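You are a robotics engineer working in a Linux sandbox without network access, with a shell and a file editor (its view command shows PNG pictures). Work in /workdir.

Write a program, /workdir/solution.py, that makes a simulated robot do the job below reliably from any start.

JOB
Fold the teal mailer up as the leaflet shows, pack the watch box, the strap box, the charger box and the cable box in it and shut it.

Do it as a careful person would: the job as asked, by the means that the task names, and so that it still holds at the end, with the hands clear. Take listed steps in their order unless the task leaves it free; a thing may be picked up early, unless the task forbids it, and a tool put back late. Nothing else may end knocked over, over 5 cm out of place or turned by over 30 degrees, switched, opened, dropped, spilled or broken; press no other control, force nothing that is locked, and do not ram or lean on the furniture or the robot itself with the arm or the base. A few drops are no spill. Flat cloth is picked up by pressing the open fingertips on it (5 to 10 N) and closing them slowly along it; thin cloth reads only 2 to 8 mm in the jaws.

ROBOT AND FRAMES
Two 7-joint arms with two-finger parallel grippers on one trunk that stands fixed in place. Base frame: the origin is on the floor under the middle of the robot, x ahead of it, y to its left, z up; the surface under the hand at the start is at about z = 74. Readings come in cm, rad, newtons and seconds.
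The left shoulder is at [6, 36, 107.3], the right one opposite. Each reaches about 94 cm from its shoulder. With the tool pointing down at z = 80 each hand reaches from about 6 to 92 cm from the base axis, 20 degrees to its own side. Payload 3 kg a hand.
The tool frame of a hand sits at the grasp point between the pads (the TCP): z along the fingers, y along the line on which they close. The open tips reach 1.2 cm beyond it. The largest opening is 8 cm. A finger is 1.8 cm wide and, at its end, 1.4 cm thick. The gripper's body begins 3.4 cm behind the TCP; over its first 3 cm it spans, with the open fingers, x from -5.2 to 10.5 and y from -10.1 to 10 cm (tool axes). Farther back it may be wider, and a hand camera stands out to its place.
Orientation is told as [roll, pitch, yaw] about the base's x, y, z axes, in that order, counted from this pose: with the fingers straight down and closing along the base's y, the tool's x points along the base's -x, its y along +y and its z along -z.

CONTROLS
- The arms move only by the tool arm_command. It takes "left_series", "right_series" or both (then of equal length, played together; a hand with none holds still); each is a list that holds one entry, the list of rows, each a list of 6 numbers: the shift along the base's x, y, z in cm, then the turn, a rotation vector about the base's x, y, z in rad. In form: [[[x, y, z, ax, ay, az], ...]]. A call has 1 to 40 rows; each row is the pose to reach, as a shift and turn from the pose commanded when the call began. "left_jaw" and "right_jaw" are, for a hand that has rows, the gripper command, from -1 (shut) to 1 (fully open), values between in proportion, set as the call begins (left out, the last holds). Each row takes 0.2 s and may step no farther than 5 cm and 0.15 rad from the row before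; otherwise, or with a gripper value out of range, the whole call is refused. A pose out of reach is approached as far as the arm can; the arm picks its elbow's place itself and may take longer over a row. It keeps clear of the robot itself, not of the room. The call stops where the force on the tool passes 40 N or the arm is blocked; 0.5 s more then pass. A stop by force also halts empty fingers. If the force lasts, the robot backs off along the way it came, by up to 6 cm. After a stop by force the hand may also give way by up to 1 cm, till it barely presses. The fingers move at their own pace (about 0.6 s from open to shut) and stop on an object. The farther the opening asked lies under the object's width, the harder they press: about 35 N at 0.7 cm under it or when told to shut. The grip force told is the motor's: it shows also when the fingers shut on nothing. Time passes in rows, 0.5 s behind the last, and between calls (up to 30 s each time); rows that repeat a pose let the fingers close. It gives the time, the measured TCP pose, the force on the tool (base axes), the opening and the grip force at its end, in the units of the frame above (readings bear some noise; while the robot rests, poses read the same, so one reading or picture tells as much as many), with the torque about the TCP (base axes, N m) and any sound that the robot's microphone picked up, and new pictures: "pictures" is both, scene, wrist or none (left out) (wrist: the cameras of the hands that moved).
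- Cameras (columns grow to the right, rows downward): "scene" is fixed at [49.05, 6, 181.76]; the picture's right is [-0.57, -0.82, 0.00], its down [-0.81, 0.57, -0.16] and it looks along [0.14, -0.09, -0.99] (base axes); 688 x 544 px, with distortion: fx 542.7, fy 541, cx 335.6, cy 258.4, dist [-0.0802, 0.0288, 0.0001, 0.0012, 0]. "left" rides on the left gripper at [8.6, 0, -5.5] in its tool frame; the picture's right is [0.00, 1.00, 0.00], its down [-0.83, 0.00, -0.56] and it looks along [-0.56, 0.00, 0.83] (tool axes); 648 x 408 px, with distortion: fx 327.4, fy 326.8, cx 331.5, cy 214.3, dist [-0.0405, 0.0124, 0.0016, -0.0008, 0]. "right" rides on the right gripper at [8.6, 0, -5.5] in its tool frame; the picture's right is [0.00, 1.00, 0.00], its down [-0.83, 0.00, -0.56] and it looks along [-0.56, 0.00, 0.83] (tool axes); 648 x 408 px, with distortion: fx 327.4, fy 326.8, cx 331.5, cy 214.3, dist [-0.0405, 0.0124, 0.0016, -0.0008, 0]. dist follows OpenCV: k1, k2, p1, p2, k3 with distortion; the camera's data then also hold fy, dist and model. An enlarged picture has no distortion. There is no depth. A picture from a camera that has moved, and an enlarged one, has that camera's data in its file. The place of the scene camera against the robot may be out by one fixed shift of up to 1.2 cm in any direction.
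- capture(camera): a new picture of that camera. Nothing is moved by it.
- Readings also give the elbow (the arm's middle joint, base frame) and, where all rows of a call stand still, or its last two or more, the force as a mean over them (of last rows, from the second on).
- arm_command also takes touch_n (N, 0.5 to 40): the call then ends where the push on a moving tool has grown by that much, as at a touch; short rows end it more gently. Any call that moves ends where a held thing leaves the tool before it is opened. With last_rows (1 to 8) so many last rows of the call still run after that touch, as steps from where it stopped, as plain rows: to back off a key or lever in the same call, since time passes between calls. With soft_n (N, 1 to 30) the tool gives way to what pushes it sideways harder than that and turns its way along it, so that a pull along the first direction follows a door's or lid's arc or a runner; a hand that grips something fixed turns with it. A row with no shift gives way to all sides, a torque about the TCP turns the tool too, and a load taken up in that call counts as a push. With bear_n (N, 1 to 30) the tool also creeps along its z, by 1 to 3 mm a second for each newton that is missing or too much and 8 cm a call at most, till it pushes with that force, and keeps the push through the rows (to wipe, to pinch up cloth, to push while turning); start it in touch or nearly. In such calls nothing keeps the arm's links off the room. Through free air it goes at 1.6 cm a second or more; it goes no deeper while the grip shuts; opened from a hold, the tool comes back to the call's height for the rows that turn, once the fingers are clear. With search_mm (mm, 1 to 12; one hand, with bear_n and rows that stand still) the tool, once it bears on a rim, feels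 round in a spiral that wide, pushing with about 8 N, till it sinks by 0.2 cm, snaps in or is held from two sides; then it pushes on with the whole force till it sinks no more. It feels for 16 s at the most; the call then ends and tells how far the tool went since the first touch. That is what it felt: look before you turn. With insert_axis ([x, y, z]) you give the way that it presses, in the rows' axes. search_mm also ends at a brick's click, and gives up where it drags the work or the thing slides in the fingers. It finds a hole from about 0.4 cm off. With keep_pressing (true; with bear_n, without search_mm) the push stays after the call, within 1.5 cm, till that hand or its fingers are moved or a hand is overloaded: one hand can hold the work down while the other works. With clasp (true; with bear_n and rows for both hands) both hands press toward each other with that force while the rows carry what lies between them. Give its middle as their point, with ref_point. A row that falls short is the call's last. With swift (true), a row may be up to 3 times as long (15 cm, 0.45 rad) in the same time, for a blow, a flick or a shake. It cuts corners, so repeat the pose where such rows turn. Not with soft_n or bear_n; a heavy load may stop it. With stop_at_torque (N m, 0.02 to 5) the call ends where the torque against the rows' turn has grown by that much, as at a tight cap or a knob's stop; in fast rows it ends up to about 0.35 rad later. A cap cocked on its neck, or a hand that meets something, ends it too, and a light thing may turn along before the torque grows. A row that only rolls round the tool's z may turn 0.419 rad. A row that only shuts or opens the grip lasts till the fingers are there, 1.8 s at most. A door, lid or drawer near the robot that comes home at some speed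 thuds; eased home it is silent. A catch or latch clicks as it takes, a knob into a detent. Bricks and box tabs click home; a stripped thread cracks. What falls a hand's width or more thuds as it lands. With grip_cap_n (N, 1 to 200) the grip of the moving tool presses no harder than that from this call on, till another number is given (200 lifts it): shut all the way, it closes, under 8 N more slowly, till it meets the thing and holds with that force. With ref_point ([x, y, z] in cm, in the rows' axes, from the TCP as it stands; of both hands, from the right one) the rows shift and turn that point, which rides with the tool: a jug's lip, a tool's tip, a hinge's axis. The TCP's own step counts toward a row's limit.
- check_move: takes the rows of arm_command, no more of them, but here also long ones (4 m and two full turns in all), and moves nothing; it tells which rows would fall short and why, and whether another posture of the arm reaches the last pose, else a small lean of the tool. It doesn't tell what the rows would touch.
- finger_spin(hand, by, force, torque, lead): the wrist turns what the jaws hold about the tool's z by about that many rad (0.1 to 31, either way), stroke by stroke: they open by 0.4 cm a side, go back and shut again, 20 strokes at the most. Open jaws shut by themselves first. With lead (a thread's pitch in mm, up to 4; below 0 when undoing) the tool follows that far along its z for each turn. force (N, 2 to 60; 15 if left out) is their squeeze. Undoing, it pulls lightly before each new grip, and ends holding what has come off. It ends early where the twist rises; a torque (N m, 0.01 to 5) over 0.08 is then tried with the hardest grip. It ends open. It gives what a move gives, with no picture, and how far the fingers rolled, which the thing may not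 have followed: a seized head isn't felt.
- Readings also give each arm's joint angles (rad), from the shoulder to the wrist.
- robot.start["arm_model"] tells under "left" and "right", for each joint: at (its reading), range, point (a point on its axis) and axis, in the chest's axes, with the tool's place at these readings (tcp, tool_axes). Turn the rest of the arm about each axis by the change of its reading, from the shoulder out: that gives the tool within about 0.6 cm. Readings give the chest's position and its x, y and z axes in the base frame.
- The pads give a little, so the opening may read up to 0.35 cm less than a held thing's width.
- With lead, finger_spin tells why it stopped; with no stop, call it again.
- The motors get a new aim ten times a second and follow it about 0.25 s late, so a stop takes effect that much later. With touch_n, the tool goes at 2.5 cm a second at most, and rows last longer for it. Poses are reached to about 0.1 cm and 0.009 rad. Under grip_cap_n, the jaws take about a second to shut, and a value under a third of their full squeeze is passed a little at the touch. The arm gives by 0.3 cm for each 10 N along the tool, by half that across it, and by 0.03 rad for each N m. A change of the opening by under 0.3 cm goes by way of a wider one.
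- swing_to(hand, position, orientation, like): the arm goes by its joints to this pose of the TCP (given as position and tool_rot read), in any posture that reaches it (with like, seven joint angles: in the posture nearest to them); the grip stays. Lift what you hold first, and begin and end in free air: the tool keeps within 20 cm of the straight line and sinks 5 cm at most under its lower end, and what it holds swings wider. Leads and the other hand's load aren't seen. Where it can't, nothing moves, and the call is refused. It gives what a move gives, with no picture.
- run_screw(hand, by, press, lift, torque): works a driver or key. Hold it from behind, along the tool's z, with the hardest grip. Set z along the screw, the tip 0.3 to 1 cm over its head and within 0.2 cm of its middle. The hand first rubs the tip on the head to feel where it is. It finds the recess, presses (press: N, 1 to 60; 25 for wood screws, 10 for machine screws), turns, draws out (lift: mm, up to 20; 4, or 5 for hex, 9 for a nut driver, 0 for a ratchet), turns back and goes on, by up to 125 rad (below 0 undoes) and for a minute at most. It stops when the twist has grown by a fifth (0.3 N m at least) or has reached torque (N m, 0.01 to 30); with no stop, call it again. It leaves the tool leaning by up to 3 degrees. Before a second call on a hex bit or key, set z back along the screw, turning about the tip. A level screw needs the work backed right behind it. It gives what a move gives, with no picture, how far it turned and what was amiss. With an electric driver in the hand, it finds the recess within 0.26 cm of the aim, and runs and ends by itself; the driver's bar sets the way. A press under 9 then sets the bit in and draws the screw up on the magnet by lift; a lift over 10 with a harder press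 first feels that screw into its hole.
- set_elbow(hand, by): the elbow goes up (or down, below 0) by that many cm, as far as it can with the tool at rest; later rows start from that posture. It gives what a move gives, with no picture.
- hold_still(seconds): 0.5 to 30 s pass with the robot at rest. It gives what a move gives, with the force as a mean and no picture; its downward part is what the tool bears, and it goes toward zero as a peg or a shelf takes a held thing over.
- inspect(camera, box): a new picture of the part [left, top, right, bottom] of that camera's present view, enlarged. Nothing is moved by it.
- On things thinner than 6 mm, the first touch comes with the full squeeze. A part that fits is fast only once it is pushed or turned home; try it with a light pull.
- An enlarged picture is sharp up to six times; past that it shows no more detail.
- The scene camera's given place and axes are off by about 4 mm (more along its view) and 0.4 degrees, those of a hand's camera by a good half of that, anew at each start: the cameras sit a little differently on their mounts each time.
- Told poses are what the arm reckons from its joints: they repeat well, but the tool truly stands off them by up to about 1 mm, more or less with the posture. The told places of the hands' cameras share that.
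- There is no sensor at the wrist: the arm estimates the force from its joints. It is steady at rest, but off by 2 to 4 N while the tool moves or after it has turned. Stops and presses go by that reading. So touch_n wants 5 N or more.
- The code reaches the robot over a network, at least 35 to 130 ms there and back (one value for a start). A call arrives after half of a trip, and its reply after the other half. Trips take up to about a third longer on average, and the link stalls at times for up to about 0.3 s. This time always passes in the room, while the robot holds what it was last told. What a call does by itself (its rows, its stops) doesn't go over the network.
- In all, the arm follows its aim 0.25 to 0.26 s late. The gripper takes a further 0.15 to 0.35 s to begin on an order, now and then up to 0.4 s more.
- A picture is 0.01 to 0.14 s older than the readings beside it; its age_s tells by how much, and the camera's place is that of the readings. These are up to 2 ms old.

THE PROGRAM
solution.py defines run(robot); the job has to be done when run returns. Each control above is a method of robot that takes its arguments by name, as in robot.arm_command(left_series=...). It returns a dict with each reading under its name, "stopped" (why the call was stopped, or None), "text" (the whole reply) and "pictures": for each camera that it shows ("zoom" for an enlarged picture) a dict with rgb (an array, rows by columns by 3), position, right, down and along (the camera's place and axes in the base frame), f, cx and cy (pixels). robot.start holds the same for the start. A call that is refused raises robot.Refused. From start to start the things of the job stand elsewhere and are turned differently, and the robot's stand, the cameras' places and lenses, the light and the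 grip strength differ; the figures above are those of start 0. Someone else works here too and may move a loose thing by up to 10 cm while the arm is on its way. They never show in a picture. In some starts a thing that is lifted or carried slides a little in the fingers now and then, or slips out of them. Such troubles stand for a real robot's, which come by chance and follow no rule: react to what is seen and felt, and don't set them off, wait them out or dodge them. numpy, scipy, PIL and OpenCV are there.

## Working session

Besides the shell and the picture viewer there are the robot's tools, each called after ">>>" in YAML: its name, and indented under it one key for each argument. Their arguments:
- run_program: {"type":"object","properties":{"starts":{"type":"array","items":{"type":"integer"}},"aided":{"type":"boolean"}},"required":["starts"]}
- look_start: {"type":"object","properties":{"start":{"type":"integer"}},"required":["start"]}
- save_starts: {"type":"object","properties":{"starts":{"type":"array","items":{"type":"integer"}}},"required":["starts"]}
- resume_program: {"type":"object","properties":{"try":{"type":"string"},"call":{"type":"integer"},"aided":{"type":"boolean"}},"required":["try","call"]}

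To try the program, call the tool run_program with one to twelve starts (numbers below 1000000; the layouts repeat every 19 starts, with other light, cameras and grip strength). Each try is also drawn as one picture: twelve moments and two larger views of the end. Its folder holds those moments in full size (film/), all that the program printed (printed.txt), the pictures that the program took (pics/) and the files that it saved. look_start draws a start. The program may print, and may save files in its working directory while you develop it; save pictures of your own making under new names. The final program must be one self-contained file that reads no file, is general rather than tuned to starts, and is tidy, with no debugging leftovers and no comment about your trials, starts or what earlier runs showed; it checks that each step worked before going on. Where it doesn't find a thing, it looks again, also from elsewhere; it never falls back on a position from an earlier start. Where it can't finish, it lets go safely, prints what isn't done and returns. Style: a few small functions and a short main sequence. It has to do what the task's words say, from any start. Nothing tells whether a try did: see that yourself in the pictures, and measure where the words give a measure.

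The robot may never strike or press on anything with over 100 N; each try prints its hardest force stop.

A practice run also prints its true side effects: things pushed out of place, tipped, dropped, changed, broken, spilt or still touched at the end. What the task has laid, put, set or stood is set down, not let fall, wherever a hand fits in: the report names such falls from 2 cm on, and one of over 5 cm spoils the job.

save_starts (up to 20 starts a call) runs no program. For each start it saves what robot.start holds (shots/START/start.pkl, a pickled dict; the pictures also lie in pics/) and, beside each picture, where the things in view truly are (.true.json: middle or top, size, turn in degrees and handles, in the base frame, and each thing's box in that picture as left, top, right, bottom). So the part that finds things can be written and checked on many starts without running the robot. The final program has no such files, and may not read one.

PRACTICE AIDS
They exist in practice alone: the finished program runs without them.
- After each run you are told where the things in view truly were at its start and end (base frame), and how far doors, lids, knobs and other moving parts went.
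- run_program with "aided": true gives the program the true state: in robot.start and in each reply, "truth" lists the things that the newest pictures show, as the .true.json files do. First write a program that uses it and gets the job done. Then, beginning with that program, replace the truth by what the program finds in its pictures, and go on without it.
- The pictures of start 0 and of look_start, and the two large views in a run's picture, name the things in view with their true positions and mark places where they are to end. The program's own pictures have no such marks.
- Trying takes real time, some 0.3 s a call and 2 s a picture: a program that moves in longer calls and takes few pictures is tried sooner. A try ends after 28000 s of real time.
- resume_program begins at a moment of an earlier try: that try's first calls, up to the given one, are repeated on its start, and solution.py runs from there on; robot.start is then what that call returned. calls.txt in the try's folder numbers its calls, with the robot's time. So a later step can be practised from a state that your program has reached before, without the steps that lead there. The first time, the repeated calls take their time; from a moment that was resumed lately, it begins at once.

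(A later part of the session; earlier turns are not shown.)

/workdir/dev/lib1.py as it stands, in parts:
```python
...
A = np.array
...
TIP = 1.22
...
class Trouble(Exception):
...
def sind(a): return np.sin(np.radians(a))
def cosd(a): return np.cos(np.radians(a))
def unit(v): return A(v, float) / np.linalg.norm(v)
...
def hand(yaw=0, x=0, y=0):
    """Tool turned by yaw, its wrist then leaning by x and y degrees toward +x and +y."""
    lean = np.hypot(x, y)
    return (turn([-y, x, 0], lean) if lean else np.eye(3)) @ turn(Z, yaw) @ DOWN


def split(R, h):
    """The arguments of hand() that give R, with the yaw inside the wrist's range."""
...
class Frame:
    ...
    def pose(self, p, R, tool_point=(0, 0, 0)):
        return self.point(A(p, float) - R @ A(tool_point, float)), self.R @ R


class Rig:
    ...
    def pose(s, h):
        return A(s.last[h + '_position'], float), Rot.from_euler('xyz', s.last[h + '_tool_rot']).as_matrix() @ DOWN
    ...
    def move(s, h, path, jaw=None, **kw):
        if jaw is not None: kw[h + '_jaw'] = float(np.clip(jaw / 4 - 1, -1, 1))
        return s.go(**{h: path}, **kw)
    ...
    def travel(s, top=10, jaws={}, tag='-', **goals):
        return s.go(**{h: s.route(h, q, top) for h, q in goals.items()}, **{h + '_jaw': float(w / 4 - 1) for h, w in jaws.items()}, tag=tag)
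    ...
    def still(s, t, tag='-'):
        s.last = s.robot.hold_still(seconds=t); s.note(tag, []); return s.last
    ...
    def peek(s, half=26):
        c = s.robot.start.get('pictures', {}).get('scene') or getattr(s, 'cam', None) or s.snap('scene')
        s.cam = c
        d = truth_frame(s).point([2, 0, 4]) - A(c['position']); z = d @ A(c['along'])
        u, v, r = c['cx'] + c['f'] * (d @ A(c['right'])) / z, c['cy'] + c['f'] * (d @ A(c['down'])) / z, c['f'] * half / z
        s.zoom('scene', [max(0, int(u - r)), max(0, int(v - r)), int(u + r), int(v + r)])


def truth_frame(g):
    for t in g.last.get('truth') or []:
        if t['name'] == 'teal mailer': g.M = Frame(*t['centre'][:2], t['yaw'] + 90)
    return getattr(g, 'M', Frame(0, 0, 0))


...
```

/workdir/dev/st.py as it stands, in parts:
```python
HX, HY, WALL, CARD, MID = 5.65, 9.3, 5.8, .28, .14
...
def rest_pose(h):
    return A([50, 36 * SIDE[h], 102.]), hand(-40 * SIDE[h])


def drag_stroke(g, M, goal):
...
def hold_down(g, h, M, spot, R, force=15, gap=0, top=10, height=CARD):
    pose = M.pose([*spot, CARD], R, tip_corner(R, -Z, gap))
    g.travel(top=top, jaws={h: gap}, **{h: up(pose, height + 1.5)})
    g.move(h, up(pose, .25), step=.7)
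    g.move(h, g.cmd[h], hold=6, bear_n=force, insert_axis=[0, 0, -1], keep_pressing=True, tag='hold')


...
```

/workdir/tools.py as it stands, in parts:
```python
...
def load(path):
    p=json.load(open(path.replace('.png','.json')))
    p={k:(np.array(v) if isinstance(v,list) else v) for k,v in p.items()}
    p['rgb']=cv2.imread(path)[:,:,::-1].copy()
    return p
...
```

```bash
cd /workdir; ls
```

```text
__pycache__
dev
lg.sh
mk.sh
mont.py
pics
runs
shots
solution.py
start0
tools.py
view
```

```bash
cd /workdir; cat dev/lib1.py; echo ------; cat dev/st.py; echo ------; cat dev/m.py; cat mk.sh lg.sh
```

```text
import json
import cv2
import numpy as np
from scipy.spatial.transform import Rotation as Rot

A = np.array
X, Y, Z = np.eye(3)
DOWN = np.diag([-1., 1., -1.])
SIDE = {'left': 1, 'right': -1}
OTHER = {'left': 'right', 'right': 'left'}
TIP = 1.22
TABLE = 74.0
SHORT = {'left':'L','right':'R','inner':'in','outer':'out','wall':'','front':'f','back':'b','ear':'E','lid':'lid','wing':'W','top':'top','tuck':'tuck','flap':''}


class Trouble(Exception):
    pass


def sind(a): return np.sin(np.radians(a))
def cosd(a): return np.cos(np.radians(a))
def unit(v): return A(v, float) / np.linalg.norm(v)
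def turn(axis, deg): return Rot.from_rotvec(np.radians(deg) * unit(axis)).as_matrix()


def hand(yaw=0, x=0, y=0):
    """Tool turned by yaw, its wrist then leaning by x and y degrees toward +x and +y."""
    lean = np.hypot(x, y)
    return (turn([-y, x, 0], lean) if lean else np.eye(3)) @ turn(Z, yaw) @ DOWN


def split(R, h):
    """The arguments of hand() that give R, with the yaw inside the wrist's range."""
    up = -R[:, 2]
    lean = np.degrees(np.arccos(np.clip(up[2], -1, 1)))
    x, y = lean * up[:2] / max(np.hypot(*up[:2]), 1e-9)
    flat = hand(0, x, y) @ DOWN
    flat = flat.T @ R @ DOWN
    middle = -70 * SIDE[h]
    return A([(np.degrees(np.arctan2(flat[1, 0], flat[0, 0])) - middle + 180) % 360 - 180 + middle, x, y])


def tip_corner(R, way, gap=0):
    """The corner of the fingertips (tool frame) that lies farthest along way."""
    corners = A([[a, b, TIP] for a in (-.9, .9) for b in (-1.4 - gap / 2, 1.4 + gap / 2)])
    depth = corners @ R.T @ way
    return corners[depth > depth.max() - .02].mean(0)


class Frame:
    def __init__(self, x, y, yaw):
        self.origin, self.yaw, self.R = A([x, y, TABLE]), yaw, turn(Z, yaw)

    def point(self, p):
        return self.origin + A(p, float) @ self.R.T

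    def pose(self, p, R, tool_point=(0, 0, 0)):
        return self.point(A(p, float) - R @ A(tool_point, float)), self.R @ R


class Rig:
    strict = True
    def __init__(s, robot):
        s.robot = robot; s.last = robot.start; s.cmd = {}; s.n = 0; s.ang = {}
        s.f = open('log.txt', 'w')
        for h in SIDE: s.sync(h)
    def log(s, *a):
        print(*a, file=s.f, flush=True)
    def pose(s, h):
        return A(s.last[h + '_position'], float), Rot.from_euler('xyz', s.last[h + '_tool_rot']).as_matrix() @ DOWN
    def sync(s, h): s.cmd[h] = s.pose(h)
    def note(s, tag, hands):
        r = s.last; s.n += 1
        t = f"#{s.n} {tag} t={r.get('time'):.1f}"
        M = truth_frame(s)
        for h in hands:
            t += f" {h[0].upper()} p={np.round((A(r[h+'_position']) - M.origin) @ M.R, 2).tolist()} F={np.round(A(r[h+'_force']) @ M.R).astype(int).tolist()}" + (f" w={r[h+'_width']}" if r[h+'_width'] > .05 else '')
        bad = ''
        if r.get('stopped'): bad += ' STOP:' + str(r['stopped'])[:90]
        for l in r['text'].split('\n'):
            if 'sound' in l or 'short' in l or 'heard' in l: bad += ' |' + l[:190]
        tr = r.get('truth') or []
        t += bad + ' || '
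        for x in tr:
            if 'now' in x:
                k = ''.join(SHORT.get(w, w) for w in x['name'].split()[2:])
                if abs(x['now'] - s.ang.get(k, 0)) > 1.5: t += f"{k}={x['now']:.0f} "; s.ang[k] = x['now']
        for x in tr:
            if x['name'] == 'teal mailer': t += f"M={x['centre'][0]},{x['centre'][1]},{x['yaw']+90:.0f}" + (f" tilt{x['tilt']}" if x["tilt"] else "")
        if tag != '-' or bad: s.log(t)
    def go(s, left=None, right=None, step=4.0, hold=0, tag='-', **kw):
        paths = {h: (p if isinstance(p, list) else [p]) for h, p in (('left', left), ('right', right)) if p is not None}
        n = max(map(len, paths.values()))
        knots = {h: [s.cmd[h]] + p + [p[-1]] * (n - len(p)) for h, p in paths.items()}
        spin = {h: [Rot.from_matrix(b[1] @ a[1].T).as_rotvec() for a, b in zip(k, k[1:])] for h, k in knots.items()}
        size = [max(max(np.linalg.norm(k[i + 1][0] - k[i][0]), np.linalg.norm(spin[h][i]) * max(step, 1) / .13) for h, k in knots.items()) + 1e-6 for i in range(n)]
        ends = np.r_[0, np.cumsum(size)]
        m = 1
        while True:
            pace = np.minimum(step, .5 * np.minimum(np.arange(1, m + 1) * 2, np.arange(m, 0, -1) ** 1.5))
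            if pace.sum() >= ends[-1]: break
            m += 1
        rows = {h: [] for h in paths}
        for u in np.interp(np.cumsum(pace) / pace.sum() * ends[-1], ends, np.arange(n + 1)):
            i = min(int(u), n - 1); f = u - i
            for h, k in knots.items():
                rows[h].append((k[i][0] + f * (k[i + 1][0] - k[i][0]), Rot.from_rotvec(f * spin[h][i]).as_matrix() @ k[i][1]))
        for h in rows: rows[h] += [rows[h][-1]] * hold
        for i in range(0, len(next(iter(rows.values()))), 40):
            ser = {h + '_series': [[[*map(float, p - s.cmd[h][0]), *map(float, Rot.from_matrix(R @ s.cmd[h][1].T).as_rotvec())] for p, R in r[i:i + 40]]] for h, r in rows.items()}
            s.last = s.robot.arm_command(**ser, **kw)
            s.note(tag, list(paths))
            for h, r in rows.items():
                s.cmd[h] = r[i:i + 40][-1]
                if s.last['stopped'] or 'bear_n' in kw or 'soft_n' in kw or 'short by' in s.last['text']: s.sync(h)
            if (s.last['stopped'] and 'touch_n' not in kw or 'short by' in s.last['text']) and s.strict: raise Trouble('stop')
            if s.last['stopped']: break
        return s.last
    def move(s, h, path, jaw=None, **kw):
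        if jaw is not None: kw[h + '_jaw'] = float(np.clip(jaw / 4 - 1, -1, 1))
        return s.go(**{h: path}, **kw)
    def route(s, h, goal, top):
        (p, R), (q, S) = s.cmd[h], goal
        a, b = split(R, h), split(S, h)
        z = max(p[2], q[2], TABLE + top)
        knots = [(A([*(p + u * (q - p))[:2], z]), hand(*(a + u * (b - a)))) for u in np.linspace(0, 1, 7)]
        return knots + [goal]
    def travel(s, top=10, jaws={}, tag='-', **goals):
        return s.go(**{h: s.route(h, q, top) for h, q in goals.items()}, **{h + '_jaw': float(w / 4 - 1) for h, w in jaws.items()}, tag=tag)
    def check(s, tag='', **paths):
        ser = {}
        n = max(len(p) for p in paths.values())
        for h, p in paths.items():
            p = p + [p[-1]] * (n - len(p))
            ser[h + '_series'] = [[[*map(float, q - s.cmd[h][0]), *map(float, Rot.from_matrix(R @ s.cmd[h][1].T).as_rotvec())] for q, R in p]]
        try: t = s.robot.check_move(**ser)['text']
        except s.robot.Refused as e: t = 'REFUSED ' + str(e)
        s.n += 1; s.log('CHECK', tag, t.replace('\n', ' | ')[:600])
    def shift(s, h, d, **kw):
        return s.move(h, (s.cmd[h][0] + A(d), s.cmd[h][1]), **kw)
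    def still(s, t, tag='-'):
        s.last = s.robot.hold_still(seconds=t); s.note(tag, []); return s.last
    def snap(s, cam):
        r = s.robot.capture(camera=cam); s.n += 1; return r['pictures'][cam]
    def zoom(s, cam, box):
        r = s.robot.inspect(camera=cam, box=box); s.n += 1; return r['pictures']['zoom']
    def peek(s, half=26):
        c = s.robot.start.get('pictures', {}).get('scene') or getattr(s, 'cam', None) or s.snap('scene')
        s.cam = c
        d = truth_frame(s).point([2, 0, 4]) - A(c['position']); z = d @ A(c['along'])
        u, v, r = c['cx'] + c['f'] * (d @ A(c['right'])) / z, c['cy'] + c['f'] * (d @ A(c['down'])) / z, c['f'] * half / z
        s.zoom('scene', [max(0, int(u - r)), max(0, int(v - r)), int(u + r), int(v + r)])


def truth_frame(g):
    for t in g.last.get('truth') or []:
        if t['name'] == 'teal mailer': g.M = Frame(*t['centre'][:2], t['yaw'] + 90)
    return getattr(g, 'M', Frame(0, 0, 0))


def run(robot):
    g = Rig(robot)
    try: main(g)
    except Trouble as e: g.log('HALT', e); g.peek()

------

HX, HY, WALL, CARD, MID = 5.65, 9.3, 5.8, .28, .14


def up(pose, dz):
    return pose[0] + dz * Z, pose[1]


def rest_pose(h):
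    return A([50, 36 * SIDE[h], 102.]), hand(-40 * SIDE[h])


def drag_stroke(g, M, goal):
    hub = A([4, 0, CARD])
    spin = (goal.yaw - M.yaw + 180) % 360 - 180
    share = 1 / np.ceil(max(abs(spin), 1) / 62)
    start, shift = M.point(hub), (goal.point(hub) - M.point(hub)) * share
    spin *= share
    paths = {}
    for h, s in SIDE.items():
        R = hand(-83 * s, -8, 16 * s)
        paths[h] = [(start + u * shift + turn(Z, spin * (u - .5)) @ [0, 10.5 * s, 0] - R @ tip_corner(R, -Z), R) for u in np.linspace(0, 1, 9)]
    g.travel(top=6, jaws={'left': 0, 'right': 0}, **{h: up(p[0], 1.5) for h, p in paths.items()})
    g.go(**{h: up(p[0], .3) for h, p in paths.items()}, step=1)
    g.go(**{h: g.cmd[h] for h in SIDE}, hold=6, bear_n=7, tag='press')
    g.go(**{h: [(q + g.cmd[h][0] - p[0][0], R) for q, R in p[1:]] for h, p in paths.items()}, step=.8, bear_n=7, tag='drag')
    g.go(**{h: up(g.cmd[h], 4) for h in SIDE}, tag='lifted')


def hold_down(g, h, M, spot, R, force=15, gap=0, top=10, height=CARD):
    pose = M.pose([*spot, CARD], R, tip_corner(R, -Z, gap))
    g.travel(top=top, jaws={h: gap}, **{h: up(pose, height + 1.5)})
    g.move(h, up(pose, .25), step=.7)
    g.move(h, g.cmd[h], hold=6, bear_n=force, insert_axis=[0, 0, -1], keep_pressing=True, tag='hold')


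def let_go(g, h, dz=4):
    g.shift(h, dz * Z, step=2, tag='off')


def press_pose(M, hinge, along, normal, r, R):
    """The fingertips' leading corner on the outer face of a panel, r from its crease."""
    return M.pose(A(hinge, float) + r * along - MID * normal, R, tip_corner(R, normal))


def raise_front(g, M):
    y = 3
    hold_down(g, 'right', M, (7.8, 0), hand(180, 14, -8))
    toe, face = (-.9, 0, TIP), (-.9, 0, 1.05)
    edge = -HX - WALL
    g.travel(top=6, jaws={'left': 0}, left=M.pose([edge - .7, y, 1.5], hand(), toe))
    g.move('left', M.pose([edge - .7, y, .03], hand(), toe), step=.5, tag='down')
    push = dict(bear_n=6, insert_axis=(M.R @ X).tolist())
    g.move('left', g.cmd['left'], hold=4, **push, tag='edge')
    def lift(a, inset=0):
        r = 17.1 - inset
        return M.pose([HX - r * cosd(a), y, .2 + r * sind(a)], hand(0, -np.interp(a, [0, 6, 14, 22], [0, 40, 48, 52])), face)
    def follow(a, b, **kw):
        off = ((g.cmd['left'][0] - lift(a)[0]) @ M.R)[0]
        M.origin += off * M.R @ X
        g.move('left', [lift(u) for u in np.linspace(a, b, 6)[1:]], step=2, tag=f'lift{b} off{off:.2f}', **kw)
    follow(0, 10, **push)
    follow(10, 20, **push)
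    follow(20, 40)
    g.move('left', lift(40, 1.6), step=.5, tag='under')
    g.still(5, 'held')
    g.move('left', [lift(a, 1.6) for a in np.linspace(40, 24, 4)], step=1, tag='lower')
    let_go(g, 'right')
    g.peek()
------

def main(g):
    raise_front(g, truth_frame(g))
cd /workdir; cat dev/lib1.py dev/st.py dev/m.py > solution.py; python3 -m py_compile solution.py
d=$(ls -d /workdir/runs/* | tail -1); echo $d; sed -e 's/ r=\[[^]]*\]//g' -e 's/, /,/g' -e 's/ |[a-z_]*joint[^|]*//g' $d/log.txt | cut -c1-${1:-260}
```

View /workdir/start0/pics/000_scene.png

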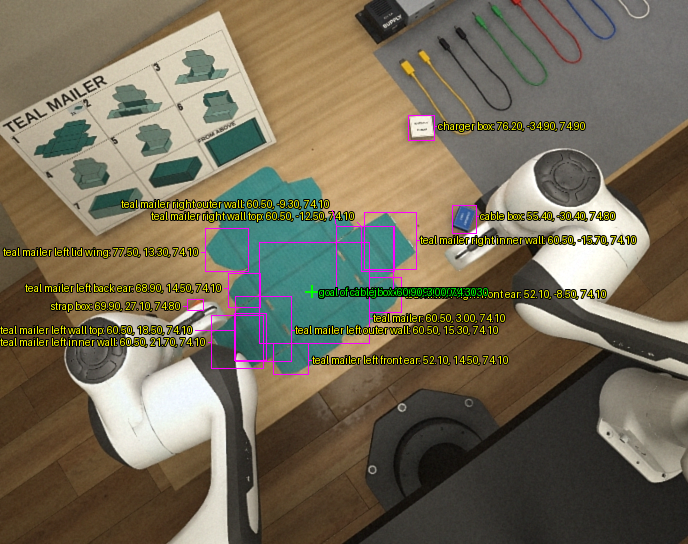

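```bash
cd /workdir; ls runs runs/028* runs/028*/pics view pics dev; sh lg.sh; cat tools.py mont.py; python3 -c "
import pickle
d=pickle.load(open('shots/13/start.pkl','rb'))
print(d.keys())
import json
print(json.dumps(d['arm_model'])[:4000])
"
```

```text
dev:
e1.py
e2.py
handpic.py
lay.py
lib0.py
lib1.py
m.py
st.py

pics:

runs:
002_start0
003_start0
004_start0
005_start0
006_start0
007_start0
008_start0
009_start0
010_start0
011_start0
012_start0
013_start0
014_start0
015_start0
016_start0
017_start0
018_start0
019_start0
020_start0
021_start0
022_start0
023_start0
024_start0
025_start0
026_start0
027_start13
028_start13

runs/028_start13:
calls.txt
film
film.png
log.txt
pics
printed.txt
solution.py

runs/028_start13/pics:
026_scene.json
026_scene.png
027_zoom.json
027_zoom.png

view:
a.png
ortho.png
scenes0.png
scenes1.png
scenes2.png
scenes3.png
/workdir/runs/028_start13
#3 hold t=32.5 R p=[7.22,1.22,1.7] F=[-1,-5,14] || M=57.1,0.0,-28
#5 down t=37.8 L p=[-13.21,2.91,1.3] F=[0,0,0] || M=57.1,0.0,-28
#6 edge t=39.5 L p=[-12.54,2.86,1.27] F=[-1,-1,1] || M=57.1,0.0,-28
#7 lift10 off-0.10 t=41.1 L p=[-11.94,2.94,2.03] F=[0,0,1] |left hand out of reach,approached as far as the arm can: row 5 (row 5: joint 6 at its end (1 is at the shoulder); short by 0.0 cm and 0.0 rad) || M=57.2,0.0,-28
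HALT stop
import cv2, json, numpy as np, glob
def load(path):
    p=json.load(open(path.replace('.png','.json')))
    p={k:(np.array(v) if isinstance(v,list) else v) for k,v in p.items()}
    p['rgb']=cv2.imread(path)[:,:,::-1].copy()
    return p
def project(p,P):
    d=np.asarray(P,float)-p['position']
    z=d@p['along']; x=d@p['right']/z; y=d@p['down']/z
    if 'dist' in p:
        k1,k2,p1,p2,k3=p['dist']; r2=x*x+y*y; g=1+k1*r2+k2*r2*r2+k3*r2**3
        x,y=x*g+2*p1*x*y+p2*(r2+2*x*x), y*g+p1*(r2+2*y*y)+2*p2*x*y
    return np.stack([p['cx']+p['f']*x,p['cy']+p.get('fy',p['f'])*y],-1)
def ortho(p,x0,x1,y0,y1,z,s):
    xs=x1-(np.arange(int((x1-x0)*s)))/s; ys=y1-(np.arange(int((y1-y0)*s)))/s
    X,Y=np.meshgrid(xs,ys,indexing='ij')
    uv=project(p,np.stack([X,Y,np.full_like(X,z)],-1)).astype(np.float32)
    h,w=p['rgb'].shape[:2]
    m=np.minimum(np.minimum(uv[...,0],w-1-uv[...,0]),np.minimum(uv[...,1],h-1-uv[...,1]))
    return cv2.remap(p['rgb'],uv[...,0],uv[...,1],cv2.INTER_LINEAR),m
import sys,cv2,glob,numpy as np,os
# usage: mont.py run cols width pattern...
run=sorted(glob.glob('runs/*'))[-1] if sys.argv[1]=='last' else glob.glob('runs/%s*'%sys.argv[1])[0]
cols=int(sys.argv[2]); W=int(sys.argv[3])
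fs=[]
for p in sys.argv[4:]: fs+=sorted(glob.glob(os.path.join(run,p)))
fs=[f for f in fs if not os.path.basename(f).startswith('000_')]
ims=[]
for f in fs:
    im=cv2.imread(f); im=cv2.resize(im,(W,int(im.shape[0]*W/im.shape[1])),interpolation=cv2.INTER_AREA)
    cv2.putText(im,os.path.basename(f)[:-4],(4,16),0,.55,(0,255,255),2); ims.append(im)
rows=[]
for i in range(0,len(ims),cols):
    r=ims[i:i+cols]; H=max(x.shape[0] for x in r)
    r=[np.pad(x,((0,H-x.shape[0]),(0,0),(0,0))) for x in r]
    while len(r)<cols: r.append(np.zeros_like(r[0]))
    rows.append(np.hstack(r))
cv2.imwrite('view/a.png',np.vstack(rows)); print(len(ims))
dict_keys(['stopped', 'text', 'time', 'left_position', 'left_tool_rot', 'left_force', 'left_wrist_torque', 'left_width', 'left_gripper_force', 'left_joint angles', 'left_elbow', 'right_position', 'right_tool_rot', 'right_force', 'right_wrist_torque', 'right_width', 'right_gripper_force', 'right_joint angles', 'right_elbow', 'chest position', 'chest axes', 'pictures', 'arm_model'])
{"left": {"at": [0.29252, -0.10542, 0.11624, 2.24903, 0.01466, 0.99711, 0.40108], "range": [[-2.86234, 2.86234], [-1.72788, 1.72788], [-2.86234, 2.86234], [0.10472, 3.03687], [-2.86234, 2.86234], [-0.57596, 3.12414], [-3.64774, 2.07694]], "point": [[6.0, 36.0, 0.0], [6.0, 36.0, 0.0], [2.82, 36.96, 31.42], [10.34, 33.69, 32.29], [44.13, 19.27, 18.39], [44.13, 19.27, 18.39], [52.23, 15.84, 7.69]], "axis": [[0.0, 0.0, -1.0], [0.2883, 0.9575, 0.0], [0.1008, -0.0303, -0.9944], [0.3969, 0.9178, 0.0122], [-0.7737, 0.3273, 0.5425], [0.3896, 0.921, -0.0001], [-0.0002, 0.0002, 1.0]], "slides": [false, false, false, false, false, false, false], "tcp": [52.23, 15.84, -2.31], "tool_axes": [[-1.0, -0.0008, -0.0002], [-0.0008, 1.0, -0.0002], [0.0002, -0.0002, -1.0]]}, "right": {"at":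 [0.08238, -0.24243, 0.07924, 2.39267, 0.02251, 0.99065, 0.14643], "range": [[-2.86234, 2.86234], [-1.72788, 1.72788], [-2.86234, 2.86234], [0.10472, 3.03687], [-2.86234, 2.86234], [-0.57596, 3.12414], [-3.64774, 2.07694]], "point": [[6.0, -36.0, 0.0], [6.0, -36.0, 0.0], [-1.56, -36.63, 30.68], [6.34, -35.32, 32.65], [42.56, -29.77, 18.5], [42.56, -29.77, 18.5], [51.27, -28.48, 7.81]], "axis": [[0.0, 0.0, 1.0], [-0.0824, 0.9966, 0.0], [-0.2393, -0.0198, 0.9707], [-0.1586, 0.9872, -0.019], [0.8274, 0.1224, -0.548], [-0.1465, 0.9892, -0.0002], [0.0001, -0.0001, -1.0]], "slides": [false, false, false, false, false, false, false], "tcp": [51.27, -28.48, -2.19], "tool_axes": [[-1.0, -0.0005, -0.0001], [-0.0005, 1.0, -0.0001], [0.0001, -0.0001, -1.0]]}}
```

```bash
cd /workdir
cat > dev/kin.py <<'E'
import pickle, numpy as np, sys
sys.path.insert(0,'/workdir/dev')
from lib1 import *
D=pickle.load(open('/workdir/shots/13/start.pkl','rb')); AM=D['arm_model']; CH=A(D['chest position'])
def fk(h,q):
    m=AM[h]; R=np.eye(3); t=np.zeros(3); pts=[]; axs=[]
    for i in range(7):
        p,a=A(m['point'][i]),unit(m['axis'][i])
        pts.append(R@p+t+CH); axs.append(R@a)
        S=Rot.from_rotvec(a*(q[i]-m['at'][i])).as_matrix()
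        t=t+R@(p-S@p); R=R@S
    T=A(m['tool_axes']).T
    return R@A(m['tcp'])+t+CH, R@T, A(pts), A(axs)
def ik(h,p,R,q=None,q3=0.08):
    m=AM[h]; q=A(m['at']) if q is None else q.copy()
    p0,R0,_,_=fk(h,q); a,b=split(R0,h),split(R,h)
    for u in list(np.linspace(0,1,12)[1:])+[1]*8:
        pt,Rt=p0+u*(p-p0),hand(*(a+u*(b-a)))
        for _ in range(3):
            pc,Rc,pts,axs=fk(h,q)
            e=np.r_[(pt-pc)/30,Rot.from_matrix(Rt@Rc.T).as_rotvec()]
            J=np.vstack([np.cross(axs,pc-pts).T/30,axs.T])
            Ji=J.T@np.linalg.inv(J@J.T+1e-4*np.eye(6))
            n=np.zeros(7); n[2]=(q3-q[2])*.5; n[4]=-q[4]*.1
            q=q+np.clip(Ji@e+(np.eye(7)-Ji@J)@n,-.3,.3)
    pc,Rc,pts,_=fk(h,q); r=A(m['range'])
    return q,np.linalg.norm(pc-p),np.minimum(q-r[:,0],r[:,1]-q),pts
if __name__=='__main__':
    for cx,cy,yaw in [(57,0,-28),(62,0,-28),(62,-5,-45),(60,0,-60),(60,-5,-60),(60,-5,-75),(60,-5,-90),(64,0,0)]:
        M=Frame(cx,cy,yaw); out=[]
        for lean in (0,25,35,45,55):
            q,e,mg,pts=ik('left',*M.pose([-12,3,2],hand(0,-lean)))
            out.append(f'{lean}:j6={q[5]:.2f} m{mg.argmin()+1}={mg.min():.2f}'+('!' if e>.1 else ''))
        print((cx,cy,yaw),*out)
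E
python3 dev/kin.py; tail -5 runs/028_start13/calls.txt | cut -c1-300
```

```text
(57, 0, -28) 0:j6=0.29 m4=0.69 25:j6=-0.41 m6=0.17 35:j6=-0.70 m6=-0.12 45:j6=-0.97 m6=-0.40 55:j6=-1.22 m6=-0.65
(62, 0, -28) 0:j6=0.37 m4=0.84 25:j6=-0.32 m6=0.26 35:j6=-0.60 m6=-0.02 45:j6=-0.87 m6=-0.29 55:j6=-1.12 m6=-0.54
(62, -5, -45) 0:j6=0.45 m4=0.98 25:j6=-0.21 m6=0.36 35:j6=-0.48 m6=0.10 45:j6=-0.74 m6=-0.16 55:j6=-0.97 m6=-0.40
(60, 0, -60) 0:j6=0.40 m4=0.90 25:j6=-0.12 m6=0.46 35:j6=0.29 m6=0.87 45:j6=0.48 m5=0.74 55:j6=0.69 m5=0.65
(60, -5, -60) 0:j6=0.45 m4=0.98 25:j6=-0.11 m6=0.46 35:j6=-0.31 m6=0.26 45:j6=0.44 m5=0.67 55:j6=0.64 m5=0.55
(60, -5, -75) 0:j6=0.50 m2=1.04 25:j6=0.14 m6=0.72 35:j6=0.31 m6=0.89 45:j6=0.49 m2=1.03 55:j6=0.67 m7=0.96
(60, -5, -90) 0:j6=0.57 m2=0.97 25:j6=0.41 m2=0.97 35:j6=0.48 m2=0.96 45:j6=0.61 m2=0.94 55:j6=0.77 m2=0.91
(64, 0, 0) 0:j6=0.42 m4=0.92 25:j6=0.19 m7=0.11 35:j6=0.36 m7=-0.32 45:j6=0.55 m7=-0.57 55:j6=0.75 m7=-0.73
16 37.8 s arm_command
17 39.5 s arm_command
18 41.1 s arm_command
19 41.2 s capture
20 41.4 s inspect
```

```bash
cd /workdir; python3 - <<'E'
import re
s=open('dev/lib1.py').read()
s=s.replace("""            if (s.last['stopped'] and 'touch_n' not in kw or 'short by' in s.last['text']) and s.strict: raise Trouble('stop')""",
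"""            miss = [float(a) > .4 or float(b) > .05 for a, b in re.findall(r'short by ([\\d.]+) cm and ([\\d.]+) rad', s.last['text'])]
            if (s.last['stopped'] and 'touch_n' not in kw or any(miss)) and s.strict: raise Trouble('stop')""")
s=s.replace("import json\n","import json, re\n")
open('dev/lib1.py','w').write(s)
s=open('dev/st.py').read()
s=s[:s.index('def raise_front')]
s+='''def arc(a, b, n=6):
    return np.linspace(a, b, n)


def tilt_base(g, M):
    y, edge = 3, -HX - WALL
    hold_down(g, 'right', M, (7.8, -1), hand(0, 30, -8))
    toe, face = (.9, 0, TIP), (.9, 0, 1.05)
    g.travel(top=6, jaws={'left': 0}, left=M.pose([edge - .7, y, 1.5], hand(180), toe))
    g.move('left', M.pose([edge - .7, y, .03], hand(180), toe), step=.5, tag='down')
    push = dict(bear_n=6, insert_axis=(M.R @ X).tolist())
    g.move('left', g.cmd['left'], hold=8, **push, tag='edge')
    def lift(a):
        return M.pose([HX - 17.1 * cosd(a), y, .2 + 17.1 * sind(a)], hand(180, -np.interp(a, [0, 6, 14], [0, 38, 45])), face)
    def follow(a, b, **kw):
        off = ((g.cmd['left'][0] - lift(a)[0]) @ M.R)[0]
        M.origin += off * M.R @ X
        g.move('left', [lift(u) for u in arc(a, b)[1:]], step=2, tag=f'lift{b} off{off:.2f}', **kw)
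    follow(0, 10, **push)
    follow(10, 20, **push)
    follow(20, 42)
    g.still(2, 'held')
    g.move('left', [lift(a) for a in arc(42, 10)], step=2, tag='lower')
    g.peek()
'''
open('dev/st.py','w').write(s)
open('dev/m.py','w').write('''
def main(g):
    drag_stroke(g, truth_frame(g), Frame(60, 0, -80))
    g.travel(left=rest_pose('left'), right=rest_pose('right'), tag='rest')
    tilt_base(g, truth_frame(g))
''')
E
sh mk.sh
```

```text
(no output)
```

>>> resume_program:
  try: "027_start13"
  call: 11
  aided: true

```text
start 13: the program ran to its end; ended at 34 s after 6 calls; force stops 1, the hardest at 40 N; side effects: post box lid is still touched; post box left side is still touched; picture: runs/029_start13/film.png
truly, at the start (base frame, cm): teal mailer middle [60.5, -2.0, 74.1], turned -90.0 degrees; watch box middle [64.2, 32.9, 74.9], turned 147.0 degrees; teal mailer inside top [60.9, -2.0, 74.3], turned -90.0 degrees; strap box middle [76.7, 32.1, 74.8], turned 120.0 degrees; charger box middle [56.8, -39.5, 74.9], turned 136.0 degrees; cable box middle [77.9, -34.1, 74.8], turned -60.0 degrees; teal mailer left front ear middle [52.1, 9.5, 74.1], turned to -0.0 degrees (shut 90.0, open 0.0); teal mailer left inner wall middle [60.5, 16.7, 74.1], turned to 0.0 degrees (shut 90.0, open 0.0); teal mailer left wall top middle [60.5, 13.5, 74.1], turned to 0.0 degrees (shut 90.0, open 0.0); teal mailer left outer wall middle [60.5, 10.3, 74.1], turned to -0.0 degrees (shut 90.0, open 0.0); teal mailer right inner wall middle [60.5, -20.6, 74.1], turned to 0.0 degrees (shut 90.0, open 0.0); teal mailer right wall top middle [60.5, -17.5, 74.1], turned to 0.0 degrees (shut 90.0, open 0.0); teal mailer right front ear middle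 [52.1, -13.5, 74.1], turned to -0.0 degrees (shut 90.0, open 0.0); teal mailer right outer wall middle [60.5, -14.2, 74.1], turned to -0.0 degrees (shut 90.0, open 0.0); teal mailer front wall middle [52.0, -2.0, 74.1], turned to 0.0 degrees (shut 90.0, open 0.0); teal mailer left back ear middle [68.9, 9.5, 74.1], turned to 0.0 degrees (shut 90.0, open 0.0)
truly, at the end (base frame, cm): teal mailer middle [55.4, -0.4, 74.2], turned -130.0 degrees; watch box middle [64.2, 32.9, 74.9], turned 147.0 degrees; teal mailer inside top [55.7, -0.7, 74.3], turned -130.0 degrees; strap box middle [76.7, 32.1, 74.8], turned 120.0 degrees; charger box middle [56.8, -39.5, 74.9], turned 136.0 degrees; cable box middle [77.9, -34.1, 74.8], turned -60.0 degrees; teal mailer left outer wall middle [63.2, 9.0, 74.2], turned to 0.0 degrees (shut 90.0, open 0.0); teal mailer left wall top middle [65.2, 11.5, 74.2], turned to 0.0 degrees (shut 90.0, open 0.0); teal mailer right lid wing middle [62.0, -19.2, 74.2], turned to 0.3 degrees (shut 90.0, open 0.0); teal mailer lid middle [68.5, -11.2, 74.1], turned to 0.0 degrees (shut 90.0, open 0.0); teal mailer back wall middle [62.0, -5.9, 74.1], turned to -0.0 degrees (shut 90.0, open 0.0); teal mailer right back ear middle [54.6, -14.6, 74.2], turned to 0.3 degrees (shut 90.0, open 0.0); teal mailer left back ear middle [69.2, 3.1, 74.2], turned to 0.3 degrees (shut 90.0, open 0.0); teal mailer left inner wall middle [67.3, 14.0, 74.2], turned to 0.0 degrees (shut 90.0, open 0.0); teal mailer left front ear middle [56.2, 13.8, 74.2], turned to 0.1 degrees (shut 90.0, open 0.0); teal mailer tuck flap middle [74.7, -16.3, 74.2], turned to 0.0 degrees (shut 90.0, open 0.0)
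truly, parts that move: teal mailer left front ear turns from 90 (shut) to 0 (open) degrees: -0 at the start, -0 to 0.1 on the way, 0.1 at the end; teal mailer left inner wall turns from 90 (shut) to 0 (open) degrees: 0 at the start, 0 to 0 on the way, 0 at the end; teal mailer left wall top turns from 90 (shut) to 0 (open) degrees: 0 at the start, 0 to 0 on the way, 0 at the end; teal mailer left outer wall turns from 90 (shut) to 0 (open) degrees: -0 at the start, -0 to -0 on the way, 0 at the end; teal mailer right inner wall turns from 90 (shut) to 0 (open) degrees: 0 at the start, 0 to 0 on the way, -0 at the end; teal mailer right wall top turns from 90 (shut) to 0 (open) degrees: 0 at the start, 0 to 0 on the way, -0 at the end; teal mailer right front ear turns from 90 (shut) to 0 (open) degrees: -0 at the start, -0 to 0.1 on the way, 0.1 at the end; teal mailer right outer wall turns from 90 (shut) to 0 (open) degrees: -0 at the start, -0 to -0 on the way, 0 at the end
```

```bash
cd /workdir; sh lg.sh
```

```text
/workdir/runs/029_start13
#3 press t=30.9 L p=[-3.14,6.34,1.77] F=[-4,1,7] R p=[13.34,-5.35,1.74] F=[0,-3,6] || M=57.1,0.0,-27
#4 drag t=33.3 L p=[0.87,10.45,1.92] F=[1,-1,4] w=1.36 R p=[12.96,-5.34,1.86] F=[2,-2,2] STOP:stopped in row 9 (left hand): the force on the tool passed its limit at 40 N (the readings || M=55.3,-0.5,-39
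HALT stop
```

```bash
cd /workdir; cat runs/029_start13/log.txt | cut -c1-500; sed -n 1,12p runs/027_start13/log.txt | cut -c1-220; python3 mont.py last 1 700 'pics/*zoom.png'
```

```text
#3 press t=30.9 L p=[-3.14, 6.34, 1.77] F=[-4, 1, 7] R p=[13.34, -5.35, 1.74] F=[0, -3, 6] || M=57.1,0.0,-27
#4 drag t=33.3 L p=[0.87, 10.45, 1.92] F=[1, -1, 4] w=1.36 R p=[12.96, -5.34, 1.86] F=[2, -2, 2] STOP:stopped in row 9 (left hand): the force on the tool passed its limit at 40 N (the readings || M=55.3,-0.5,-39
HALT stop
#3 press t=8 L p=[2.81, 9.74, 1.82] F=[-1, 0, 5] R p=[7.93, -9.78, 1.77] F=[-1, -4, 7] || M=60.5,-2.0,0
#4 drag t=11 L p=[3.18, 10.26, 1.78] F=[-2, 1, 7] R p=[6.93, -9.37, 1.71] F=[7, 0, 10] || M=57.3,-0.2,-24
#5 lifted t=12 L p=[3.49, 10.2, 5.61] F=[0, 1, 2] R p=[6.73, -9.48, 5.11] F=[1, -1, -1] || M=57.1,-0.1,-24
#8 press t=17 L p=[0.64, 9.52, 1.82] F=[0, 1, 6] R p=[9.33, -8.5, 1.73] F=[-2, -2, 6] || M=57.2,-0.1,-25
#9 drag t=18 L p=[0.88, 9.62, 1.79] F=[-3, 0, 6] R p=[9.12, -8.61, 1.73] F=[3, 1, 7] || M=57.1,-0.1,-27
#10 lifted t=20 L p=[0.86, 9.69, 5.64] F=[-1, 1, 2] R p=[9.17, -8.65, 5.32] F=[1, -1, -1] || M=57.0,0.0,-28
#11 == placed t=24 L p=[-23.06, 28.61, 27.85] F=[0, 1, 1] R p=[10.49, -35.16, 27.63] F=[1, 1, 0] || M=57.0,0.0,-28
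#14 hold t=32 R p=[6.99, 1.11, 1.68] F=[-3, -6, 15] || M=57.0,0.0,-28
#17 preload t=39 L p=[-12.34, 2.97, 1.25] F=[-4, -1, 5] || M=57.1,0.0,-28
#18 lift6 t=43 L p=[-12.66, 2.89, 2.21] F=[1, -1, 1] || M=57.3,0.0,-28
#19 lift14 t=44 L p=[-12.28, 2.9, 4.28] F=[1, 0, 2] || M=57.3,0.0,-28
#20 lift25 t=46 L p=[-11.23, 2.91, 7.07] F=[2, -2, 1] || M=57.3,0.0,-28
1
```

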